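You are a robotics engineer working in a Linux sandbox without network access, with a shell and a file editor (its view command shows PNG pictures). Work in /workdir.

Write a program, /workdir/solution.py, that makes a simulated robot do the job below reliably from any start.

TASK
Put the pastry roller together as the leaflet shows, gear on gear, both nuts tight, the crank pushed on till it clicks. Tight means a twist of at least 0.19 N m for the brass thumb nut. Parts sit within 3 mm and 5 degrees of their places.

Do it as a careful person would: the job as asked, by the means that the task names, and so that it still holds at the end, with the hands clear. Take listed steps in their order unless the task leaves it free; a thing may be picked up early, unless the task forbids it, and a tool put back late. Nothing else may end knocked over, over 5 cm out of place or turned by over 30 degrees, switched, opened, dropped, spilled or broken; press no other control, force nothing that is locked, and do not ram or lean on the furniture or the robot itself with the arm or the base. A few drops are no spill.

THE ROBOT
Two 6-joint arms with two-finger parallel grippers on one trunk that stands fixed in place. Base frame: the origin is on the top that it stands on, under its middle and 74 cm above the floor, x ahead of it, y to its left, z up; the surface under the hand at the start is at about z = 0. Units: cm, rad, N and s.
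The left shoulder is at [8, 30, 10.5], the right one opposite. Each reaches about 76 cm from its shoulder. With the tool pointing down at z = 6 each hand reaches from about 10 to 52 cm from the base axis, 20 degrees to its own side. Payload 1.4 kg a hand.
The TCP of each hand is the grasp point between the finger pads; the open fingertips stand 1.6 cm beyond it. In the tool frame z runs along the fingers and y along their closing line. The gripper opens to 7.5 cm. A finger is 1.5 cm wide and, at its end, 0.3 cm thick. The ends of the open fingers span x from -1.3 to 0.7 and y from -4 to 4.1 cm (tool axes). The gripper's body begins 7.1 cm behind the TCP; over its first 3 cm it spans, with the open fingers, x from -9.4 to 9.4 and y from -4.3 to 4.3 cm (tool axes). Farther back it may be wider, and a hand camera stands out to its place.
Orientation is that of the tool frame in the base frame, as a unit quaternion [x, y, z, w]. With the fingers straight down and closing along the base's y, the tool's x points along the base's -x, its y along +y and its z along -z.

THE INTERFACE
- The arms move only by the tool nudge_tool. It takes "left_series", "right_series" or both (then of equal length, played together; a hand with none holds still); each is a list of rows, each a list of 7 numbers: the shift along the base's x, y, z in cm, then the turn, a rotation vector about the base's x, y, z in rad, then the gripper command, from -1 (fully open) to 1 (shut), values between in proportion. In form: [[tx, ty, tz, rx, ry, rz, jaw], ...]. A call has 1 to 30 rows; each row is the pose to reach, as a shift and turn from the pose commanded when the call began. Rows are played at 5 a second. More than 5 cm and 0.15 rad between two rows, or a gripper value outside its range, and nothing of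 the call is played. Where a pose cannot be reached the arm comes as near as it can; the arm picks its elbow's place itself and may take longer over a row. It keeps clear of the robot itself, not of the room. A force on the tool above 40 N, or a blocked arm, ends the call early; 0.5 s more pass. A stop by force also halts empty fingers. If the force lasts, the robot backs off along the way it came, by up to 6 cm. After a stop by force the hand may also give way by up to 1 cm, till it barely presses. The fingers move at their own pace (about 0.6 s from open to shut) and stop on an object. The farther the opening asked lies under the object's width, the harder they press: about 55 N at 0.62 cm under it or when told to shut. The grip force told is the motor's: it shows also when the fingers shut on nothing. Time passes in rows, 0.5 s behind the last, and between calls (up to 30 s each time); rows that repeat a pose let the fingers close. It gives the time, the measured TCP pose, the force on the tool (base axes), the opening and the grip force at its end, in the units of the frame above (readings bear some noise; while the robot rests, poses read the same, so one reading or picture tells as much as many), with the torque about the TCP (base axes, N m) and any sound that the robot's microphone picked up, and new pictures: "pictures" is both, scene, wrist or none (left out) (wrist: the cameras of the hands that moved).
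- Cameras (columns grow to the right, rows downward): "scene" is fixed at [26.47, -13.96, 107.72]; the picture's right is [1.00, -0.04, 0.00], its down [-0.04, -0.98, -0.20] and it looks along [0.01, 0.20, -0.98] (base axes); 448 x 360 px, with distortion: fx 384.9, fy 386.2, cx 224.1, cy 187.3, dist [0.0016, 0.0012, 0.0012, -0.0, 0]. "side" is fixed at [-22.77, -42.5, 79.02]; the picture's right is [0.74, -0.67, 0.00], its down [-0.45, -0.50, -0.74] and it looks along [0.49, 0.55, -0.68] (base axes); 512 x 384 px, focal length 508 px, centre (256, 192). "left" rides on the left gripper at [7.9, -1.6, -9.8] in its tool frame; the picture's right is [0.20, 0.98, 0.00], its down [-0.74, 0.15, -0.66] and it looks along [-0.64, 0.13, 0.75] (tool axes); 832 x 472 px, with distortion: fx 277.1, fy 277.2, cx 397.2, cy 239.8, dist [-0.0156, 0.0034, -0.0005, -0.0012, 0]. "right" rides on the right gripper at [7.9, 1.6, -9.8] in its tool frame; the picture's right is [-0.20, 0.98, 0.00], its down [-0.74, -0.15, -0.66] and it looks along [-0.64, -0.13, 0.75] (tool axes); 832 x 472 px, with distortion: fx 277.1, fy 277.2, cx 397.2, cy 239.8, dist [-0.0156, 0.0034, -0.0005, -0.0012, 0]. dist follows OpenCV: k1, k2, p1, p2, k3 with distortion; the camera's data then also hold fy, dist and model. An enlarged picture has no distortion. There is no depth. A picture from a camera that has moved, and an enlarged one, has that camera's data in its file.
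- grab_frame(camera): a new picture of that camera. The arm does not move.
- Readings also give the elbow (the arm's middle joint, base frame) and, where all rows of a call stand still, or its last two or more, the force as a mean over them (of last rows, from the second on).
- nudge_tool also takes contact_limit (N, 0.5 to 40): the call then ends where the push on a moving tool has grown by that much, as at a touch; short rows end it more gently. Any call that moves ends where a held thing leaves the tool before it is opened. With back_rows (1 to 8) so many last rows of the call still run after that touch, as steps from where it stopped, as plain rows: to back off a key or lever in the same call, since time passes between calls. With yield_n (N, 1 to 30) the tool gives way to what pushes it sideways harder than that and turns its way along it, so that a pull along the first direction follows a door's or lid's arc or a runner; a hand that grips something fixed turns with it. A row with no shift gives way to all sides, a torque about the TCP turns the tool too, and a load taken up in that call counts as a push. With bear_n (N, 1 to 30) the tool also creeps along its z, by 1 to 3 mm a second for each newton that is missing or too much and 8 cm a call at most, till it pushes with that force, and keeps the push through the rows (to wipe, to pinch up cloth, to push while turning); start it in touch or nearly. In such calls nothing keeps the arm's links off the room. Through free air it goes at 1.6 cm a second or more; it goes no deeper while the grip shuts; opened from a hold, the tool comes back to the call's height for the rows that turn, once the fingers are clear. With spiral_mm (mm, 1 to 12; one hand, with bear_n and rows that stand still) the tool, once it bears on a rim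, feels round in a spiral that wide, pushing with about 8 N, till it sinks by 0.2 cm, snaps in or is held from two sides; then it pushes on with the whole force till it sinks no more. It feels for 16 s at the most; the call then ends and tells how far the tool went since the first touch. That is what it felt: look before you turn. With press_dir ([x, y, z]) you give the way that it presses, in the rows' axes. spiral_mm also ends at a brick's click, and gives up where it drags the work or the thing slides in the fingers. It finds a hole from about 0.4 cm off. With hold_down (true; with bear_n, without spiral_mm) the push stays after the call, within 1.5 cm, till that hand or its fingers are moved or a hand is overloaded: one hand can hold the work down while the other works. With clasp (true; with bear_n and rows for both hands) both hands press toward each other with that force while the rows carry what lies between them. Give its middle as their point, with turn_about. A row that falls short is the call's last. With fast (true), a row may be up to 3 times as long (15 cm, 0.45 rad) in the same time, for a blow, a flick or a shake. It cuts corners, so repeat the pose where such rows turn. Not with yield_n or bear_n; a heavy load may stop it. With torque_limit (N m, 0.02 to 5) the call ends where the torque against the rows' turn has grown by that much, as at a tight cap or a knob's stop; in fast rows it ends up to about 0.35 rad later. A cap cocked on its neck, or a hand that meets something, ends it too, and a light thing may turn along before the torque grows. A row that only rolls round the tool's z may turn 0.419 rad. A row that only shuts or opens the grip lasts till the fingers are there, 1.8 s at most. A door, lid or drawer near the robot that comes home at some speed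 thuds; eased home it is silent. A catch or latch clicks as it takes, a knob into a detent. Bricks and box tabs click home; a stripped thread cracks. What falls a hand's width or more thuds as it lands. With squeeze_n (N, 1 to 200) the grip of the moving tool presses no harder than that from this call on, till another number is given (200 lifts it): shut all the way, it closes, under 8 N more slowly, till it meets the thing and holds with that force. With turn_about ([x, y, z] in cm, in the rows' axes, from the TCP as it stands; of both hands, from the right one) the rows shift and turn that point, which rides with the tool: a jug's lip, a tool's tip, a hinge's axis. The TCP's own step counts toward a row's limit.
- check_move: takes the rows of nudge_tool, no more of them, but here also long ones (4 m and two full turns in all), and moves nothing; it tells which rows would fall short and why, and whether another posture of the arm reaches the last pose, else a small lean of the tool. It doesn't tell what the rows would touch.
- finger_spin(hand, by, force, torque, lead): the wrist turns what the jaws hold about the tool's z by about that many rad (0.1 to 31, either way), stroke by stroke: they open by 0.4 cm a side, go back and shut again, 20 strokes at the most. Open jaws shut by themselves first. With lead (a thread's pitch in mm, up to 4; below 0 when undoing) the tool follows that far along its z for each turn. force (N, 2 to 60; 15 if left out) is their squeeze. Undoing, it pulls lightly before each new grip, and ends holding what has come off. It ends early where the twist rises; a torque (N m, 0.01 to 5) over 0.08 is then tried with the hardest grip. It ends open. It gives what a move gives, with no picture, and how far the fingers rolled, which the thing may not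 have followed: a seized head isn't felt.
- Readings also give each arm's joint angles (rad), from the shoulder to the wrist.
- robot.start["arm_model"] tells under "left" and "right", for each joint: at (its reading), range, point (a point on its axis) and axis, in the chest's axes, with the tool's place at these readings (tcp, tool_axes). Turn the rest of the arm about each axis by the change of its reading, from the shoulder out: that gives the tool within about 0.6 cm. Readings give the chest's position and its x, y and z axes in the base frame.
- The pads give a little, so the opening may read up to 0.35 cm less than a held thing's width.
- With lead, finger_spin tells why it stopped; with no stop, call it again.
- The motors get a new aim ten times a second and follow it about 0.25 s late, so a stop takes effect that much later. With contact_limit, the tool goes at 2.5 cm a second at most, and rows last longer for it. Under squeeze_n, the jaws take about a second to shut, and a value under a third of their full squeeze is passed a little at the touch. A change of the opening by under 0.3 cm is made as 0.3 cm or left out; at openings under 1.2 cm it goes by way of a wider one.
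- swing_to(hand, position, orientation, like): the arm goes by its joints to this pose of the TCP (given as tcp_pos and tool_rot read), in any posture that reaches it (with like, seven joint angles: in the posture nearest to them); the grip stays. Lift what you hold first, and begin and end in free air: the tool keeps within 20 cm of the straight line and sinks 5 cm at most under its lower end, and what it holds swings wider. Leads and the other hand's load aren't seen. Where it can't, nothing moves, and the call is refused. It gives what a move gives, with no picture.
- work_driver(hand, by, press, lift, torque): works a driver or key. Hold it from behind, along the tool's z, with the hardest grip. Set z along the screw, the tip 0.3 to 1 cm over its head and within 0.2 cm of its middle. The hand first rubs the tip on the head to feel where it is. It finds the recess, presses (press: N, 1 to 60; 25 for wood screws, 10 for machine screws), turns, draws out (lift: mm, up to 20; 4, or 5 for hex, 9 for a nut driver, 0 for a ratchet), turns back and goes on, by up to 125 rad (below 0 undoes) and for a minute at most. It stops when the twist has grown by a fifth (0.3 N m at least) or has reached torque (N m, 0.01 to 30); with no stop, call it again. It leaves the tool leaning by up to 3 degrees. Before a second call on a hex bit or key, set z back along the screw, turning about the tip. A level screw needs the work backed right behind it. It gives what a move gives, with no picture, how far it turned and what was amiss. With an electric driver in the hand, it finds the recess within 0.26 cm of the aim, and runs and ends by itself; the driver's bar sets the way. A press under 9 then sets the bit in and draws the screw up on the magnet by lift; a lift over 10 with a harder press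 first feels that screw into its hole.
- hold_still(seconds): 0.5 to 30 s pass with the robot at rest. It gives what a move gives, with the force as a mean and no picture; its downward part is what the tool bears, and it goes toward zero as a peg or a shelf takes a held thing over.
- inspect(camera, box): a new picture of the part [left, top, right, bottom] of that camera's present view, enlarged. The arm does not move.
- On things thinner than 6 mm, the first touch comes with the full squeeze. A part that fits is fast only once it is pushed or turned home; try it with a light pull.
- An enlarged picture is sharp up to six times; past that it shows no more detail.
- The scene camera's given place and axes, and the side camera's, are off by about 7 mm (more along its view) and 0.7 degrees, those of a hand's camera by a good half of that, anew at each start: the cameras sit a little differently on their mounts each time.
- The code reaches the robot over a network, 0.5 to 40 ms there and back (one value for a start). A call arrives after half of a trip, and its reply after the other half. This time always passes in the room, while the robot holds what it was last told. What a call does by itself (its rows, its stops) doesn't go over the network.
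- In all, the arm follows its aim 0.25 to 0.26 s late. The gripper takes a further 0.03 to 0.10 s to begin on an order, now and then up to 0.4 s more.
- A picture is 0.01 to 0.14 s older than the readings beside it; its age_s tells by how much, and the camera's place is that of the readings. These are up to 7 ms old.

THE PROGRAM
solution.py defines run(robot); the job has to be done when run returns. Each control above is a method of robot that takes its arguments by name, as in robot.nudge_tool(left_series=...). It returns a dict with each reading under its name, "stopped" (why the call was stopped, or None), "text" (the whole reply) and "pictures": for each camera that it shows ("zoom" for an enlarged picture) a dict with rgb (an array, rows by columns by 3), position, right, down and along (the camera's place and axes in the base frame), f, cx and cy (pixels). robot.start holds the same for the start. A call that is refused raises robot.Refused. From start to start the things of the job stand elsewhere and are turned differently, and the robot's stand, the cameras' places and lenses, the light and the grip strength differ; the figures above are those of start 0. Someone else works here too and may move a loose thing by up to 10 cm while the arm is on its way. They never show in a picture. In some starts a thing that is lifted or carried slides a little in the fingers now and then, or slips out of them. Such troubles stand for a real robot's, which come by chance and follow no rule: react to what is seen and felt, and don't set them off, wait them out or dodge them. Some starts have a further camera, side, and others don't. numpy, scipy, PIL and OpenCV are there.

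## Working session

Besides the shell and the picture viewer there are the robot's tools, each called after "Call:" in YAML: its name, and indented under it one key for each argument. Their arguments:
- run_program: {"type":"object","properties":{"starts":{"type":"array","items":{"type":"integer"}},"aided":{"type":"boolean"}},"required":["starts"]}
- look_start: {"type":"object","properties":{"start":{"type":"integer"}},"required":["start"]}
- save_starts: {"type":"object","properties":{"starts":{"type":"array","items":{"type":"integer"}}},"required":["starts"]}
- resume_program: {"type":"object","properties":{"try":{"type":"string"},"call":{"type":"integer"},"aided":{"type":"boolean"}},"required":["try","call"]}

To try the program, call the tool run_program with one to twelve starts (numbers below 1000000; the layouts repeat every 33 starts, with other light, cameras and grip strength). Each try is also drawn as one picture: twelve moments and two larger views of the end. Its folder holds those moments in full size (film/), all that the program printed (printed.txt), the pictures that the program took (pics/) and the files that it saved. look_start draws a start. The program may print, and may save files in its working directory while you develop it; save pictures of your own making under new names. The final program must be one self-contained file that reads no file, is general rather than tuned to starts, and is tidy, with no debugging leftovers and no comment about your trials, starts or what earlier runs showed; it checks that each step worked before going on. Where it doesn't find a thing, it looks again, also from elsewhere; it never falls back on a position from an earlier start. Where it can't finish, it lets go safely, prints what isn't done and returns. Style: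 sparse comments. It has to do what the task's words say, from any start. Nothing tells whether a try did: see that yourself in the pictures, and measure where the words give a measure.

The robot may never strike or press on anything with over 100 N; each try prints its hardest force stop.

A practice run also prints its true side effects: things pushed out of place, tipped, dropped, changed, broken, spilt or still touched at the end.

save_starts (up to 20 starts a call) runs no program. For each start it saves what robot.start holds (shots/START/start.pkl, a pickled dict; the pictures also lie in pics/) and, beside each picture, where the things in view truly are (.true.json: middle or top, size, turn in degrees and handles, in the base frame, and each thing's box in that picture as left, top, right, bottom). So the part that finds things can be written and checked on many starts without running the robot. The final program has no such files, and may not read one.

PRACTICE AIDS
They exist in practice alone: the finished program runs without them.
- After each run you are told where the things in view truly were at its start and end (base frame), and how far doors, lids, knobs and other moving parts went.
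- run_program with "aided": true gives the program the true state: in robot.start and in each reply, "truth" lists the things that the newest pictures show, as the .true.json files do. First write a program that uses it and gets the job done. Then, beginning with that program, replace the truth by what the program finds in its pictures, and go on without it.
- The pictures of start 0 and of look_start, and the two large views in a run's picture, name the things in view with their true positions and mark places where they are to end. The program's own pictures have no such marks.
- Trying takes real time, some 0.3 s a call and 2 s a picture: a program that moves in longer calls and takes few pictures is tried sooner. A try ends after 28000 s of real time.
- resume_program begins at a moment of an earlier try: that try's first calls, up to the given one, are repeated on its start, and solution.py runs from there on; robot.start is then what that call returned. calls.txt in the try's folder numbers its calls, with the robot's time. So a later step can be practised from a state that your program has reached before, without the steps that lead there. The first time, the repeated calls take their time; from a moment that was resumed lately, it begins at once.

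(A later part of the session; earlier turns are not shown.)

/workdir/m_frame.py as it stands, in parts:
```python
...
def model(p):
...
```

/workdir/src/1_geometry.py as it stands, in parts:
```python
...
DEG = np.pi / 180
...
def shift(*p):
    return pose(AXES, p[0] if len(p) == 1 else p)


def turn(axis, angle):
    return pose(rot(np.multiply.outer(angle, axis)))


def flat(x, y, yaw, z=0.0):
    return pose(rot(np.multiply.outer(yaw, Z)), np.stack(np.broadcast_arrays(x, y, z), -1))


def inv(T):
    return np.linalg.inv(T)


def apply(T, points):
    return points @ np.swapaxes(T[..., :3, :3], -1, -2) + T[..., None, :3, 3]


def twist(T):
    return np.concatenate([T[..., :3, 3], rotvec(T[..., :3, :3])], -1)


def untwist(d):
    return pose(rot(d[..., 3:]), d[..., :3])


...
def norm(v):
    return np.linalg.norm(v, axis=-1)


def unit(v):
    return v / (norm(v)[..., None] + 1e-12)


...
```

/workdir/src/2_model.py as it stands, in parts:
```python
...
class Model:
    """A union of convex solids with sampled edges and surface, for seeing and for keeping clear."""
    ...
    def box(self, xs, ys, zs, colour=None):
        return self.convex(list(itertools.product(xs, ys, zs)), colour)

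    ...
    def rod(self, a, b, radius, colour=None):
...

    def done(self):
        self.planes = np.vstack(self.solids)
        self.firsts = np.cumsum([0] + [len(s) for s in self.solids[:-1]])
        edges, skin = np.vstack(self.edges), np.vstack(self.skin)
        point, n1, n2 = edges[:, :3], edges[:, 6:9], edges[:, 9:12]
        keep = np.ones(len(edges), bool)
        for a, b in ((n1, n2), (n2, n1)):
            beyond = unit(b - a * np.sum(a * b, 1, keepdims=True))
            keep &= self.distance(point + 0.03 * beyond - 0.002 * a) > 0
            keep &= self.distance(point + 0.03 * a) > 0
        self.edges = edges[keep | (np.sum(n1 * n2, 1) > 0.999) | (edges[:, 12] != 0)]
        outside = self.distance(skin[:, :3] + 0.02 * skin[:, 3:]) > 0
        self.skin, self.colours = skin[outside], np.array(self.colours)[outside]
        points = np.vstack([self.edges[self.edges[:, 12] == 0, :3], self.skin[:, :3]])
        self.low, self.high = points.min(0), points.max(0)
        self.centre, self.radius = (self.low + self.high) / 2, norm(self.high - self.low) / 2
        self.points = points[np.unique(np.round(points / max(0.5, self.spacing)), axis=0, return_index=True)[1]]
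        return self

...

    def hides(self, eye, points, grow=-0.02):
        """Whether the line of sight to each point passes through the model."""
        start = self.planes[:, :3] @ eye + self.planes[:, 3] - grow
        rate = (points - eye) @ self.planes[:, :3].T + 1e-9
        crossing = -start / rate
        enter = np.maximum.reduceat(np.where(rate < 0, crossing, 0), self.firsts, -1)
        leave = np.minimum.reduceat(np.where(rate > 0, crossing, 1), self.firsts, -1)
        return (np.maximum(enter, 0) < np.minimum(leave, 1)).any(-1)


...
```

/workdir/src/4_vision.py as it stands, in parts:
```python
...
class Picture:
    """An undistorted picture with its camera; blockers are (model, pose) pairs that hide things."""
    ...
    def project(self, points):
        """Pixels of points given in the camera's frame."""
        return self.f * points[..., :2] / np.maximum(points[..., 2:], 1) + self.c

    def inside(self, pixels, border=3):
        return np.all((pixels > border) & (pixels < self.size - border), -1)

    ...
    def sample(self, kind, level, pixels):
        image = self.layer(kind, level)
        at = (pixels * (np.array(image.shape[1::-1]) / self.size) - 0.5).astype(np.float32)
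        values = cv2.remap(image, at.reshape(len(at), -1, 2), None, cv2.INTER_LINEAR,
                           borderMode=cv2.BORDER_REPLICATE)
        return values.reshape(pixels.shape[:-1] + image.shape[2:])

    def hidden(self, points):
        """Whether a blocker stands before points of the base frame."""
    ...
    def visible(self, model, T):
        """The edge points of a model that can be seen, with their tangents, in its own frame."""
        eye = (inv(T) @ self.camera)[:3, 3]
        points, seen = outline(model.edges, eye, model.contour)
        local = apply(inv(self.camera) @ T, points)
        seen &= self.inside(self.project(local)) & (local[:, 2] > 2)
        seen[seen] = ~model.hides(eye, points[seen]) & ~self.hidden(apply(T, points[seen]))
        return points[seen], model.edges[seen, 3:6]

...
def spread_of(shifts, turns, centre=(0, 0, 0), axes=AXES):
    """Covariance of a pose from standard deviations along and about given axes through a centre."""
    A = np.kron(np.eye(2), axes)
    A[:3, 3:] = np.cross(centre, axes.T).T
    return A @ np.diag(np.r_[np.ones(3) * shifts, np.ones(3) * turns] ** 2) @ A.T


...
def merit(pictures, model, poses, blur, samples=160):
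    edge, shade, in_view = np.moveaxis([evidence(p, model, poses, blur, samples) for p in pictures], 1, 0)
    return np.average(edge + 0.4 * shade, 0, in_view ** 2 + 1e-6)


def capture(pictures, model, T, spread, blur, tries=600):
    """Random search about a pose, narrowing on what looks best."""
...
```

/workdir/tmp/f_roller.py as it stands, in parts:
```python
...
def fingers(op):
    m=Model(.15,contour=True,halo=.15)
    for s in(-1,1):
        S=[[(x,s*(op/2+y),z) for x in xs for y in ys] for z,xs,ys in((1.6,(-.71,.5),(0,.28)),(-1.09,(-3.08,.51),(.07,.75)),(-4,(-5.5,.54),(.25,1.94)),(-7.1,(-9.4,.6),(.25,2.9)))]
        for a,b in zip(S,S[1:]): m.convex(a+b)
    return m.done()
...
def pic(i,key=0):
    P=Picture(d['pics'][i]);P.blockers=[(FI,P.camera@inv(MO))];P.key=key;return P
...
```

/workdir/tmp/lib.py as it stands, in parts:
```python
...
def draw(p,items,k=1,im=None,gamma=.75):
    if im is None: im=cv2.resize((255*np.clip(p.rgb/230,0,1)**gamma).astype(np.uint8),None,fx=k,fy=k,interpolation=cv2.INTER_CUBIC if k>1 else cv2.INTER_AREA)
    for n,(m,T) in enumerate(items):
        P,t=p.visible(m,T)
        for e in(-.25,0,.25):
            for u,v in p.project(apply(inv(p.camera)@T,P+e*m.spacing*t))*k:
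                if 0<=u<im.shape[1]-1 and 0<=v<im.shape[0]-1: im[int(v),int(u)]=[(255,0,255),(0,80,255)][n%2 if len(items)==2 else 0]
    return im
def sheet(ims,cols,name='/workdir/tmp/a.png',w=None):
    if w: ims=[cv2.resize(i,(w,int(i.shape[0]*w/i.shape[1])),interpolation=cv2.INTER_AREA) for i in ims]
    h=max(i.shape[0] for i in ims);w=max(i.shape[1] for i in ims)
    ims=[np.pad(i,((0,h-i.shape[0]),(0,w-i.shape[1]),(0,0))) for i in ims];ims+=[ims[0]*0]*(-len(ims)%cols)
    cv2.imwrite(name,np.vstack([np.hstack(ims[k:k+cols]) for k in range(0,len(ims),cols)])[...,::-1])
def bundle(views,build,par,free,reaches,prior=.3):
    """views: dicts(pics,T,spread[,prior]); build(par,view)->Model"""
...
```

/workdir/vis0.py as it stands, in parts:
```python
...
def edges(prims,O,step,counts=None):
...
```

View /workdir/tmp/a.png

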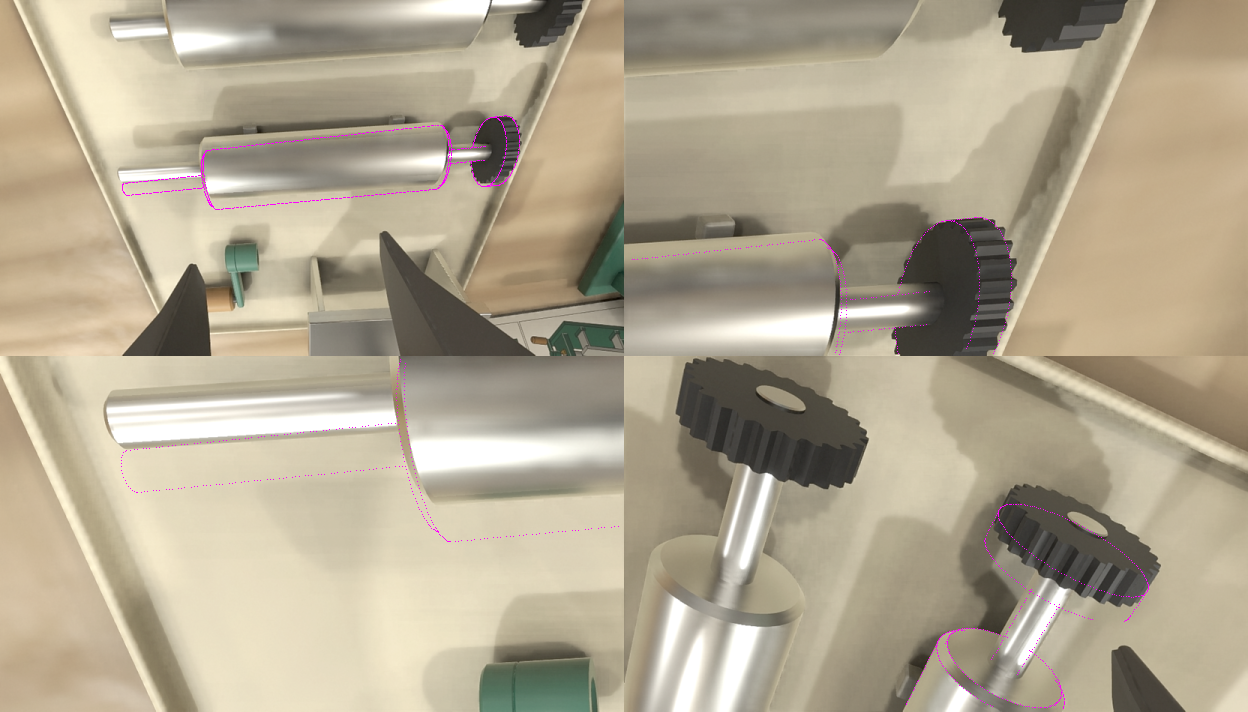

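```bash
cd /workdir && cat > tmp/f_roller4.py <<'EOF'
__name__='x'
exec(open('/workdir/tmp/f_roller.py').read())
def roller(p,key):
    g=type('o',(),p);end=g.g0+23.4 if key=='long' else g.g0+21
    return Model(.25,'steel').rod((-g.b+g.c,0,0),(g.b-g.c,0,0),g.r).rod((-g.b,0,0),(g.b,0,0),g.r-g.c).rod((g.g0,0,0),(end,0,0),g.ra).rod((g.g0+g.gg,0,0),(g.g1,0,0),g.rg,'black').done()
par=dict(b=7.1,c=.15,g0=-10.9,g1=-10.,ra=.5,rg=2.0,r=1.8,gg=.03)
ps=[pic(i,'long') for i in (1,2,3)];m=roller(par,'long')
W=flat(31.6,-6.7,-97.7*DEG,2.8)@shift(10.9,0,0);S=spread_of([.4,.4,.4],[.01,1*DEG,1*DEG])
for seed in range(1):
  T=capture(ps,m,W,S,.2,3000);print(twist(inv(W)@T),merit(ps,m,np.array([W,T]),.1))
  T,_,f=fit(ps,m,T,S,.1);print(twist(inv(W)@T),f)
v=[dict(pics=ps,T=T,spread=S)];bundle(v,roller,par,list(par),[.2,.15,.15,.1,.1,.1,.07,.05,.05],.2);T=v[0]['T']
def rect(p,T,x0,x1,k=80):
    e=(inv(T)@p.camera)[:3,3];up=unit(np.cross(X,e));U,V=np.meshgrid(np.arange(x0*k,x1*k)/k,np.arange(-2.4*k,2.4*k)/k)
    P=U[...,None]*X+V[...,None]*up;im=p.sample('rgb',0,p.project(apply(inv(p.camera)@T,P))).clip(0,255).astype(np.uint8)
    for a in np.arange(x0,x1,.5):
        for b in np.arange(-2,2.1,.5): cv2.circle(im,(int((a-x0)*k),int((b+2.4)*k)),1,(255,0,0) if a%1 or b%1 else (0,0,255),-1)
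    print('eye',e[0],norm(e[1:]));return im
sheet([rect(ps[2],T,-12,-5),rect(ps[0],T,6,13),draw(ps[2],[(roller(par,'long'),T)])[200:,272:],draw(ps[0],[(roller(par,'long'),T)])[:272,100:660]],2)
EOF
python3 tmp/f_roller4.py
```

```text
[ 0.009  0.163 -0.423 -0.006 -0.007 -0.009] [0.606 0.726]
[ 0.008  0.162 -0.408 -0.006 -0.007 -0.006] 0.4327187992832318
med 0.8 found 0.67 b=7.090±0.046 c=0.197±0.008 g0=-10.997±0.081 g1=-10.183±0.068 ra=0.446±0.004 rg=1.874±0.013 r=1.795±0.012 gg=0.014±0.150
eye 2.2896961255076143 21.556468956477158
eye 2.2896961255076143 21.556468956477158
```

View /workdir/tmp/a.png

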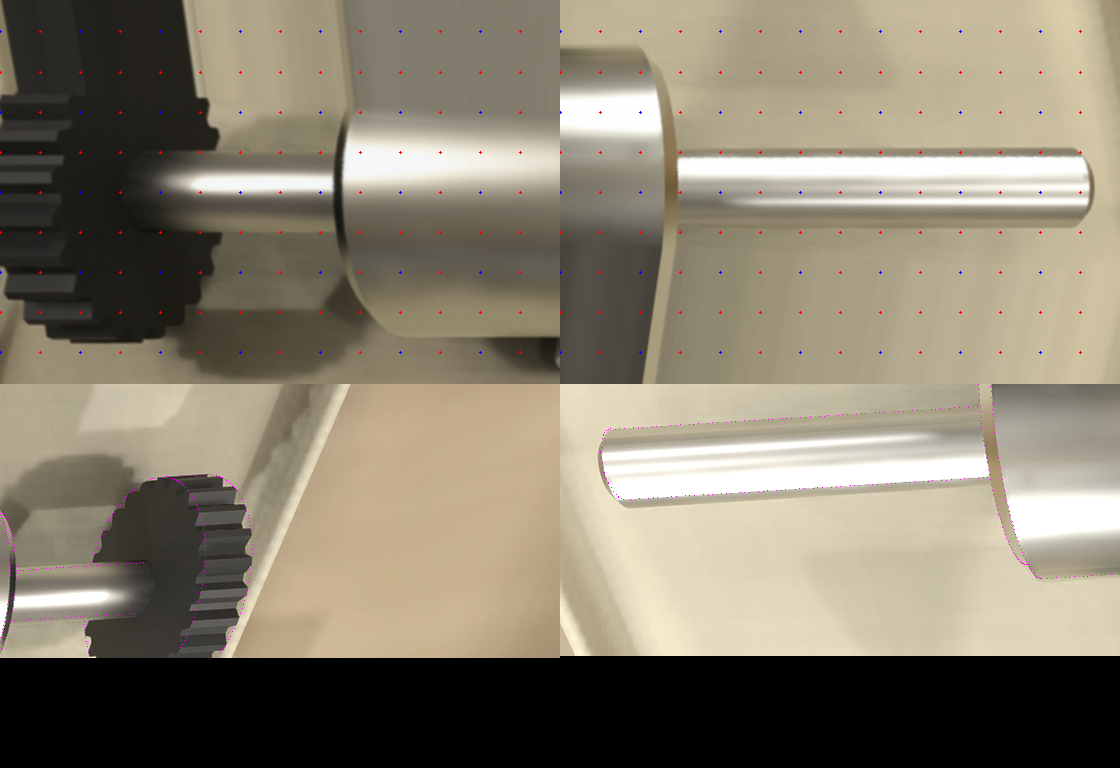

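```bash
cd /workdir && cat > tmp/f_table.py <<'EOF'
__name__='x'
exec(open('/workdir/tmp/f_roller.py').read())
def table(p,key=0):
    g=type('o',(),p);m=Model(.2).box((-6,6),(-g.w,g.w),(g.h,7.5),'steel')
    for s in(-1,1): m.box((s*g.xi,s*g.xo),(-g.l,g.l),(0,g.h+.01))
    return m.done()
par=dict(w=2.1,h=7.0,xi=4.7,xo=5.1,l=1.85)
W=flat(41.5,-14.1,-98*DEG,.4);views=[]
for ids in((17,18),(19,20),(9,13)):
    ps=[pic(i) for i in ids];m=table(par);S=spread_of([.6,.6,.5],1.2*DEG)
    T=capture(ps,m,W,S,.3,3000);T,_,f=fit(ps,m,T,S,.3);print(twist(inv(W)@T),f);views.append(dict(pics=ps,T=T,spread=S))
bundle(views[:2],table,par,list(par),[.4,.3,.3,.2,.15,.15,.1,.1,.1,.07,.05,.05],.3)
ims=[draw(v['pics'][1],[(table(par),v['T'])],k=.75) for v in views[:2]]
def crank(p,key=0):
    g=type('o',(),p)
    return Model(.12,'green').rod((0,0,0),(g.h,0,0),1.1).box((g.a0,g.a1),(0,g.al),(-g.aw,g.aw)).rod((g.w0,g.y,0),(7.0-g.c,g.y,0),g.rw,'wood').rod((g.w0,g.y,0),(7.0,g.y,0),g.rw-g.c,'wood').done()
COLOURS['wood']=lambda r,g,b:(r-b-.7)/.2
par=dict(h=2.5,a0=1.9,a1=2.4,al=5.2,aw=.7,w0=2.9,y=4.5,rw=1.,c=.25)
W=flat(38.8,-26.9,-98*DEG,1.5)@shift(-3.5,-2.2,0);views=[]
for ids,W in(((5,),W),((8,),W),((12,),None),((16,),None),((18,),None)):
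    if W is None: W=flat(38.8,-26.9,-98*DEG,1.5)@shift(-3.5-5.5,-2.2,0)
    ps=[pic(i) for i in ids];m=crank(par);S=spread_of([1.5,1.5,.3],[1*DEG,1*DEG,4*DEG])
    T=capture(ps,m,W,S,.4,3000);T,_,f=fit(ps,m,T,S,.3);print(twist(inv(W)@T),f);views.append(dict(pics=ps,T=T,spread=spread_of(1,2*DEG)))
bundle(views,crank,par,list(par),[.4,.3,.3,.2,.15,.15,.1,.1,.1,.07,.05,.05],.3)
ims+=[draw(v['pics'][0],[(crank(par),v['T'])],k=.75) for v in views[:4]]
sheet(ims,2)
EOF
python3 tmp/f_table.py
```

```text
[-0.163  0.02  -0.174 -0.025 -0.013 -0.043] 0.27544828513608366
[ 0.251 -0.47   0.561 -0.031 -0.013 -0.003] 0.4494517410863269
[-0.394 -0.292 -0.004 -0.022 -0.038 -0.01 ] 0.36881440228427415
med 1.08 found 0.58 w=2.063±0.011 h=7.497±0.010 xi=4.689±0.010 xo=4.969±0.012 l=2.070±0.014
[ 0.27   0.495 -0.558 -0.033  0.014  0.003] 0.4322774424492625
[-0.195  0.187 -0.205 -0.045  0.018  0.008] 0.315198609420473
[ 5.239 -0.226 -0.07   0.011  0.011  0.011] 0.32814285242123137
[ 0.033 -3.278  1.344  0.014 -0.032  0.029] 0.5672651309748111
[ 0.46  -2.698 -0.275  0.032  0.025  0.063] 0.34433661099512186
med 0.48 found 0.76 h=2.381±0.006 a0=1.709±0.007 a1=2.181±0.006 al=4.995±0.020 aw=0.581±0.010 w0=2.793±0.007 y=4.415±0.017 rw=1.104±0.003 c=0.400±0.005
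```

View /workdir/tmp/a.png

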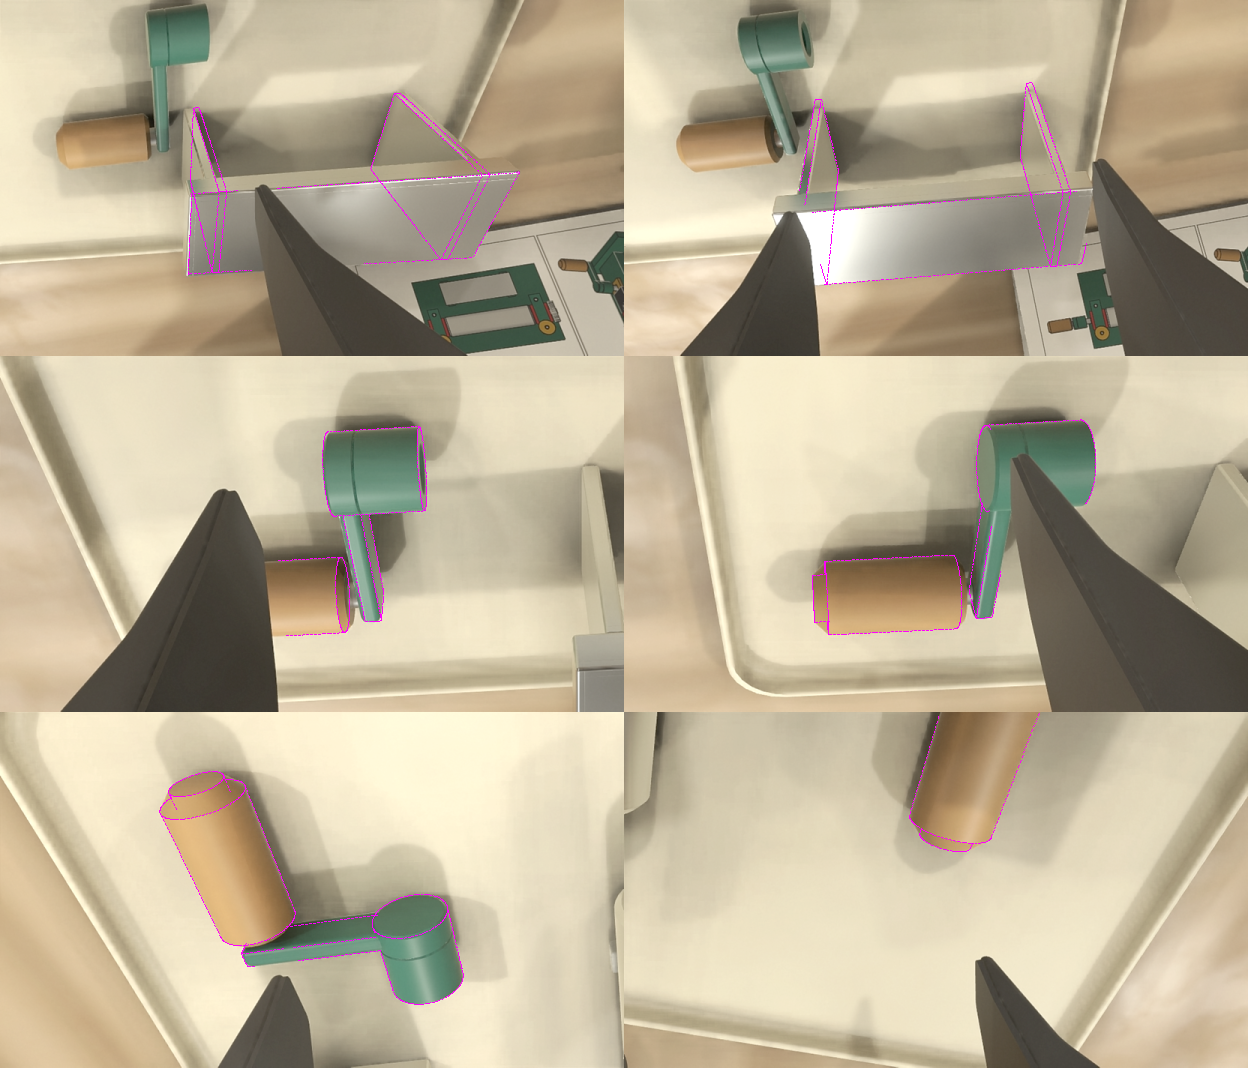

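```bash
cd /workdir && cat > tmp/f_table2.py <<'EOF'
__name__='x'
exec(open('/workdir/tmp/f_roller.py').read())
def table(p,key=0):
    g=type('o',(),p);m=Model(.2).box((-6,6),(-g.w,g.w),(g.h,7.5),'steel')
    for s in(-1,1): m.box((s*g.xi,s*g.xo),(-g.l,g.l),(0,g.h+.01))
    return m.done()
par=dict(w=2.1,h=6.7,xi=4.72,xo=5.08,l=1.9)
W=flat(41.5,-14.1,-98*DEG,.4);views=[]
for ids in((17,18),(19,20),(9,13)):
    ps=[pic(i) for i in ids];m=table(par);S=spread_of([.4,.4,.4],1.2*DEG)
    T=capture(ps,m,W@turn(X,-.03),S,.2,6000);T,_,f=fit(ps,m,T,S,.1);print(twist(inv(W)@T),f);views.append(dict(pics=ps,T=T,spread=S))
bundle(views,table,par,list(par),[.15,.12,.1,.1,.1,.07,.05,.05],.2)
ims=[draw(v['pics'][1],[(table(par),v['T'])],k=1,gamma=1.2)[60:400,200:760] for v in views]
V=pickle.load(open('/workdir/tmp/views.pkl','rb'))
def frame(p,key=0):
    g=type('o',(),p);m=Model(.2,'green').box((-10.5,10.5),(-7,7),(0,g.hb))
    for s in(-1,1):
        xs=(s*g.xi,s*g.xo)
        m.box(xs,(g.y0,g.y3),(1,g.zs)).box(xs,(g.y0,g.y1),(g.zs-.01,g.zt)).box(xs,(g.y2,g.y3),(g.zs-.01,g.zt))
        m.rod((s*8.6,g.yp,12.5),(s*8.6,g.yp,g.zp),g.rp,'steel').rod((s*8.6,g.ys,12.5),(s*8.6,g.ys,15.6),g.rs,'steel')
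        for k in(-1,1):
            m.box((s*g.sx+k*g.si,s*g.sx+k*g.so),(g.sy-g.lo,g.sy+g.lo),(1,g.sz)).box((s*g.sx-g.so,s*g.sx+g.so),(g.sy+k*g.li,g.sy+k*g.lo),(1,g.sz))
    return m.done()
fp=dict(hb=1.2,xi=7.8,xo=9.4,y0=-1.4,y1=.63,y2=3.37,y3=5.4,zs=5.9,zt=13.,yp=-.55,ys=4.55,rp=.29,rs=.29,zp=14.3,sx=4.9,so=.47,si=.25,sy=-4.2,lo=2.17,li=1.95,sz=2.2)
views=[];m=frame(fp)
for v in V:
    ps=[Picture(p,np.eye(4)) for p in v['pics']]
    for P in ps: P.blockers=[(fingers(7.5),inv(untwist(np.array([7.87,-1.5,-9.807,-.6,-.488,1.304]))))]
    T=capture(ps,m,v['T'],spread_of(.3,1*DEG),.3);T,_,f=fit(ps,m,T,spread_of(1,3*DEG),.3);views.append(dict(pics=ps,T=T,spread=spread_of(1,3*DEG)));print(round(f,2),end=' ')
bundle(views,frame,fp,list(fp),[.15,.1,.07,.05,.05,.05],.2)
for v in views:
    p=v['pics'][1];uv=p.project(apply(v['T'],np.array([[4.9,-4.2,2],[-4.9,-4.2,2]])))
    for (u,w),ok in zip(uv.astype(int),p.inside(uv,45)):
        if ok and len(ims)<6: ims.append(draw(p,[(frame(fp),v['T'])],k=3,gamma=.6)[max(0,3*w-170):3*w+170,max(0,3*u-280):3*u+280])
sheet(ims,2)
EOF
python3 tmp/f_table2.py
```

```text
[ 0.339 -0.375  0.285 -0.016 -0.047 -0.013] 0.3158375266337968
[ 0.272 -0.515  0.591 -0.033 -0.012 -0.003] 0.44410825977313645
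[ 0.19  -0.463  0.112 -0.026 -0.004 -0.009] 0.4444708133818757
med 0.91 found 0.63 w=2.106±0.006 h=6.532±0.009 xi=4.815±0.006 xo=5.255±0.007 l=1.933±0.010
0.49 0.48 0.46 0.46 0.46 0.52 med 0.97 found 0.6 hb=1.278±0.021 xi=7.801±0.005 xo=9.354±0.006 y0=-1.382±0.009 y1=0.655±0.012 y2=3.396±0.011 y3=5.393±0.011 zs=5.992±0.024 zt=13.075±0.017 yp=-0.525±0.014 ys=4.551±0.015 rp=0.288±0.006 rs=0.234±0.005 zp=14.358±0.021 sx=4.897±0.006 so=0.450±0.005 si=0.159±0.009 sy=-4.185±0.009 lo=2.211±0.008 li=1.921±0.036 sz=2.299±0.021
```

View /workdir/tmp/a.png

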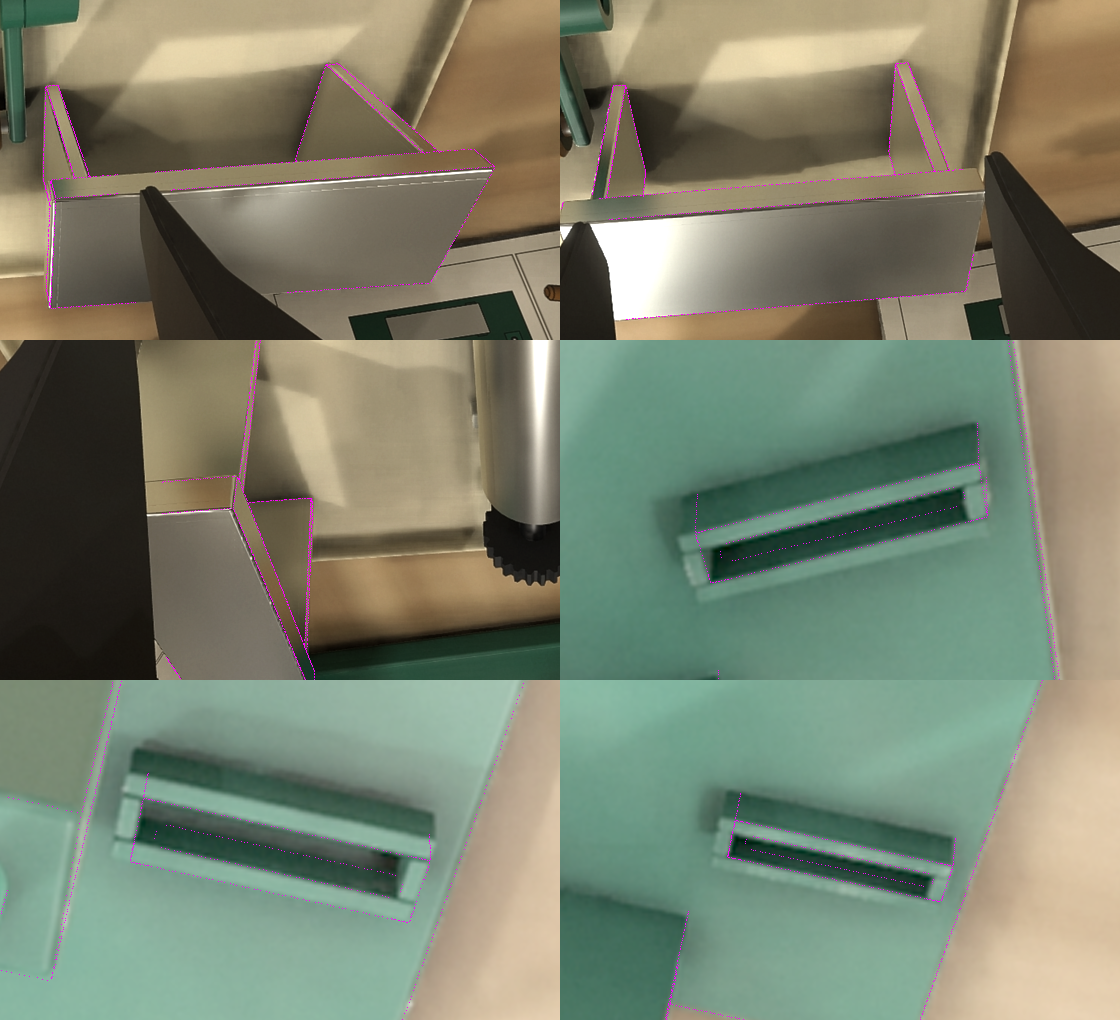

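```bash
cd /workdir && cat > tmp/f_sock.py <<'EOF'
__name__='x'
exec(open('/workdir/tmp/f_roller.py').read())
V=pickle.load(open('/workdir/tmp/views.pkl','rb'))
def frame(p,key=0):
    g=type('o',(),p);m=Model(.2,'green').box((-10.5,10.5),(-7,7),(0,g.hb))
    for s in(-1,1):
        xs=(s*g.xi,s*g.xo)
        m.box(xs,(g.y0,g.y3),(1,g.zs)).box(xs,(g.y0,g.y1),(g.zs-.01,g.zt)).box(xs,(g.y2,g.y3),(g.zs-.01,g.zt))
        m.rod((s*8.6,g.yp,12.5),(s*8.6,g.yp,g.zp),.3,'steel').rod((s*8.6,g.ys,12.5),(s*8.6,g.ys,15.6),.3,'steel')
    return m.done()
fp=dict(hb=1.2,xi=7.8,xo=9.4,y0=-1.4,y1=.63,y2=3.37,y3=5.4,zs=5.9,zt=13.,yp=-.55,ys=4.55,zp=14.3)
views=[];m=frame(fp)
for v in V:
    ps=[Picture(p,np.eye(4)) for p in v['pics']]
    for P in ps: P.blockers=[(fingers(7.5),inv(untwist(np.array([7.87,-1.5,-9.807,-.6,-.488,1.304]))))]
    T=capture(ps,m,v['T'],spread_of(.3,1*DEG),.3);T,_,f=fit(ps,m,T,spread_of(1,3*DEG),.3);views.append(dict(pics=ps,T=T,spread=spread_of(1,3*DEG)));print(round(f,2),end=' ')
bundle(views,frame,fp,list(fp),[.15,.1,.07,.05,.05,.05],.2)
ims=[];k=70
for v in views:
  for s in(-1,1):
    p=v['pics'][1];U,Vv=np.meshgrid(np.arange(-7*k,-1.4*k)/k,np.arange(3.8*k,6.2*k)/k);P=np.stack([s*Vv,U,0*U+2.2],-1);uv=p.project(apply(v['T'],P))
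    if p.inside(uv[20:-20,20:-20]).all() and not p.hidden(apply(v['T'],P[::40,::40].reshape(-1,3))).any():
        im=(p.sample('rgb',0,uv)*1.3).clip(0,255).astype(np.uint8)
        for a in np.arange(-7,-1.4,.5):
            for b in(4,4.5,5,5.5,6): cv2.circle(im,(int((a+7)*k),int((b-3.8)*k)),1,(255,0,0) if a%1 or b%1 else (0,0,255),-1)
        ims.append(im);print(s,inv(v['T'])[:3,3])
ims2=[draw(v['pics'][1],[(frame(fp),v['T'])],k=1.4) for v in views[1:2]]
sheet(ims,3);a=cv2.imread('tmp/a.png');b=ims2[0][...,::-1];cv2.imwrite('tmp/a.png',np.vstack([a,np.pad(b,((0,0),(0,a.shape[1]-b.shape[1]),(0,0)))]))
EOF
python3 tmp/f_sock.py
```

```text
0.52 0.52 0.51 0.48 0.49 0.58 med 0.93 found 0.61 hb=1.124±0.019 xi=7.807±0.005 xo=9.359±0.006 y0=-1.380±0.009 y1=0.659±0.011 y2=3.398±0.011 y3=5.393±0.010 zs=5.843±0.023 zt=12.909±0.018 yp=-0.516±0.012 ys=4.514±0.014 zp=14.195±0.021
-1 [15.229 -8.696 29.732]
-1 [16.353 -1.832 30.047]
1 [16.353 -1.832 30.047]
-1 [  8.859 -19.451  30.587]
1 [  8.859 -19.451  30.587]
1 [13.272 10.364 32.22 ]
-1 [23.265 -0.229 28.852]
1 [23.265 -0.229 28.852]
```

View /workdir/tmp/a.png

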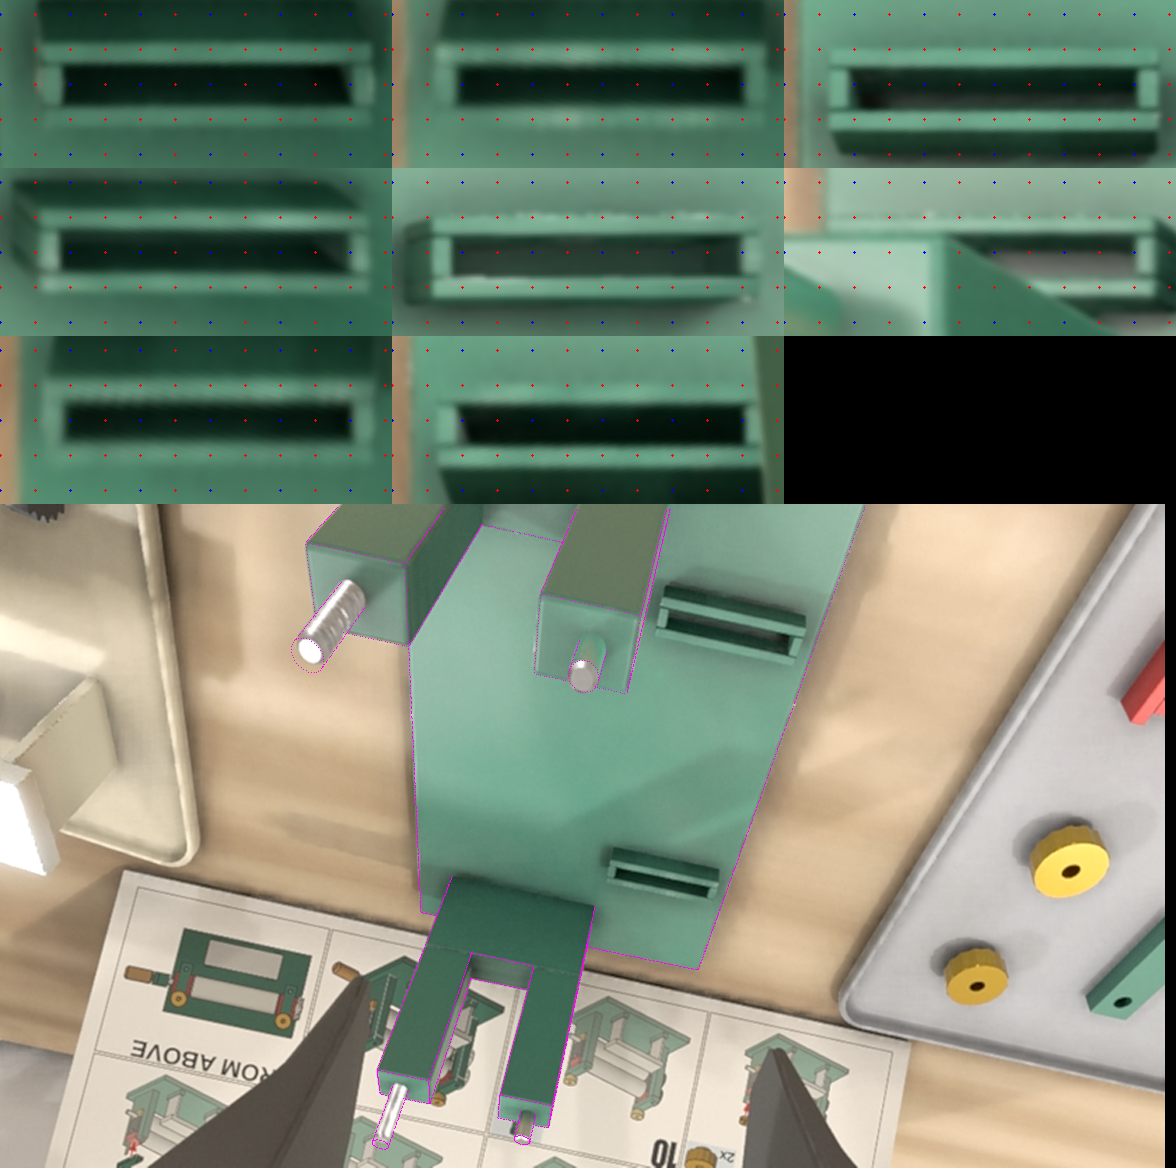

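```bash
cd /workdir && python3 - <<'EOF'
s=open('src/2_model.py').read()
s=s.replace('''    def done(self):''','''    def done(self, bevel=0.0):''')
s=s.replace('''        self.edges = edges[keep | (np.sum(n1 * n2, 1) > 0.999) | (edges[:, 12] != 0)]
''','''        sharp = np.sum(n1 * n2, 1) < 0.999
        edges[sharp, :3] -= bevel * (n1 + n2)[sharp]
        self.edges = edges[keep | ~sharp | (edges[:, 12] != 0)]
''')
open('src/2_model.py','w').write(s)
EOF
cat > tmp/f_frame.py <<'EOF'
__name__='x'
exec(open('/workdir/tmp/f_roller.py').read())
V=pickle.load(open('/workdir/tmp/views.pkl','rb'))
def frame(p,key=0):
    g=type('o',(),p);m=Model(.2,'green').box((-10.5,10.5),(-7,7),(0,g.hb))
    for s in(-1,1):
        xs=(s*(g.xc-g.xh),s*(g.xc+g.xh))
        m.box(xs,(g.yc-g.yo,g.yc+g.yo),(1,g.zs))
        for k in(-1,1):
            m.box(xs,(g.yc+k*g.yi,g.yc+k*g.yo),(g.zs-.01,g.zt))
            m.box((s*g.sx+k*g.si,s*g.sx+k*g.so),(g.sy-g.lo,g.sy+g.lo),(1,g.sz)).box((s*g.sx-g.so,s*g.sx+g.so),(g.sy+k*g.li,g.sy+k*g.lo),(1,g.sz))
        m.rod((s*g.xc,g.yc-g.yp,12.5),(s*g.xc,g.yc-g.yp,g.zp),g.rp,'steel').rod((s*g.xc,g.yc+g.yp,12.5),(s*g.xc,g.yc+g.yp,15.6),g.rs,'steel')
    return m.done(g.bv)
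fp=dict(hb=1.2,xc=8.6,xh=.8,yc=2.,yo=3.4,yi=1.35,zs=5.9,zt=13.,yp=2.55,zp=14.3,rp=.3,rs=.26,sx=5.03,si=.3,so=.6,sy=-4.06,li=2.05,lo=2.35,sz=2.2,bv=.025)
views=[];m=frame(fp)
for v in V:
    ps=[Picture(p,np.eye(4)) for p in v['pics']]
    for P in ps: P.blockers=[(fingers(7.5),inv(untwist(np.array([7.87,-1.5,-9.807,-.6,-.488,1.304]))))]
    T=capture(ps,m,v['T'],spread_of(.3,1*DEG),.3);T,_,f=fit(ps,m,T,spread_of(1,3*DEG),.3);views.append(dict(pics=ps,T=T,spread=spread_of(1,3*DEG)));print(round(f,2),end=' ')
bundle(views,frame,fp,list(fp),[.1,.07,.05,.05,.05,.05,.05],.2)
fp['hb']=1.2;bundle(views,frame,fp,[k for k in fp if k!='hb'],[.1,.07,.05,.05,.05,.05,.05],.2)
for v in views: v['pics']=v['pics'][1:]
bundle(views,frame,fp,[k for k in fp if k!='hb'],[.1,.07,.05,.05,.05,.05,.05],.2)
v=views[1];sheet([draw(v['pics'][0],[(frame(fp),v['T'])],k=3)[:500,560:1800]],1)
EOF
python3 tmp/f_frame.py
```

```text
0.47 0.52 0.59 0.44 0.49 0.63 med 1.14 found 0.56 hb=1.200±0.200 xc=8.606±0.116 xh=0.800±0.200 yc=1.996±0.181 yo=3.400±0.200 yi=1.350±0.200 zs=5.900±0.200 zt=13.000±0.200 yp=2.548±0.034 zp=14.309±0.184 rp=0.290±0.005 rs=0.259±0.004 sx=5.030±0.200 si=0.300±0.200 so=0.600±0.200 sy=-4.060±0.200 li=2.050±0.200 lo=2.350±0.200 sz=2.200±0.200 bv=0.072±0.013
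med 1.07 found 0.57 xc=8.656±0.136 xh=0.800±0.200 yc=1.982±0.181 yo=3.400±0.200 yi=1.350±0.200 zs=5.900±0.200 zt=13.000±0.200 yp=2.558±0.040 zp=14.309±0.200 rp=0.275±0.005 rs=0.259±0.004 sx=5.030±0.200 si=0.300±0.200 so=0.600±0.200 sy=-4.060±0.200 li=2.050±0.200 lo=2.350±0.200 sz=2.200±0.200 bv=0.072±0.200
med 0.94 found 0.62 xc=8.670±0.136 xh=0.800±0.200 yc=1.970±0.182 yo=3.400±0.200 yi=1.350±0.200 zs=5.900±0.200 zt=13.000±0.200 yp=2.580±0.041 zp=14.309±0.200 rp=0.305±0.005 rs=0.252±0.004 sx=5.030±0.200 si=0.300±0.200 so=0.600±0.200 sy=-4.060±0.200 li=2.050±0.200 lo=2.350±0.200 sz=2.200±0.200 bv=0.072±0.200
```

View /workdir/tmp/a.png

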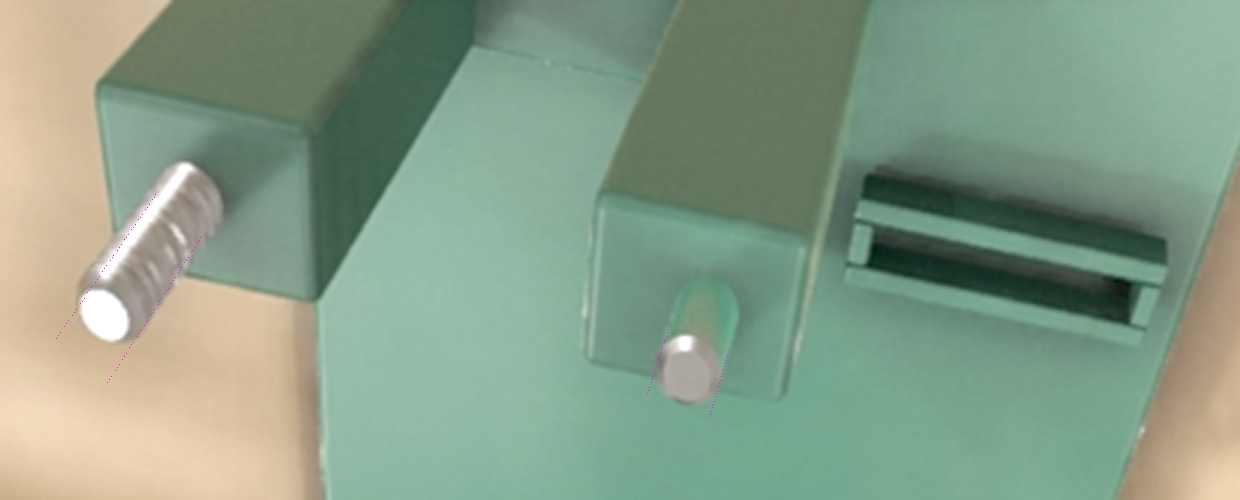

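```bash
cd /workdir && python3 - <<'EOF'
s=open('src/2_model.py').read()
s=s.replace('''        self.planes = np.vstack(self.solids)
''','''        self.planes, self.bevel = np.vstack(self.solids), bevel
''')
s=s.replace('def hides(self, eye, points, grow=-0.02):','def hides(self, eye, points, grow):')
open('src/2_model.py','w').write(s)
s=open('src/4_vision.py').read()
s=s.replace('''        seen[seen] = ~model.hides(eye, points[seen]) & ~self.hidden(apply(T, points[seen]))
''','''        seen[seen] = ~model.hides(eye, points[seen], -0.02 - model.bevel)
        seen[seen] = ~self.hidden(apply(T, points[seen]))
''')
open('src/4_vision.py','w').write(s)
EOF
python3 tmp/f_frame.py
```

```text
0.51 0.51 0.55 0.52 0.49 0.52 med 0.95 found 0.61 hb=1.272±0.027 xc=8.543±0.011 xh=0.786±0.008 yc=1.997±0.010 yo=3.395±0.006 yi=1.351±0.010 zs=5.993±0.028 zt=13.068±0.018 yp=2.524±0.007 zp=14.343±0.021 rp=0.296±0.007 rs=0.251±0.006 sx=5.023±0.007 si=0.290±0.010 so=0.603±0.009 sy=-4.036±0.009 li=2.047±0.017 lo=2.352±0.009 sz=2.313±0.026 bv=0.015±0.008
med 0.94 found 0.61 xc=8.543±0.011 xh=0.781±0.006 yc=1.997±0.010 yo=3.390±0.005 yi=1.356±0.009 zs=5.937±0.021 zt=13.006±0.014 yp=2.523±0.007 zp=14.281±0.019 rp=0.293±0.006 rs=0.255±0.005 sx=5.024±0.007 si=0.295±0.009 so=0.598±0.008 sy=-4.037±0.008 li=2.053±0.017 lo=2.348±0.008 sz=2.248±0.015 bv=0.010±0.006
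med 0.98 found 0.6 xc=8.549±0.013 xh=0.775±0.007 yc=2.003±0.011 yo=3.391±0.006 yi=1.352±0.010 zs=5.930±0.025 zt=13.013±0.016 yp=2.526±0.007 zp=14.293±0.021 rp=0.297±0.007 rs=0.248±0.006 sx=5.030±0.008 si=0.306±0.010 so=0.590±0.008 sy=-4.040±0.009 li=2.064±0.018 lo=2.345±0.009 sz=2.240±0.017 bv=0.005±0.007
```

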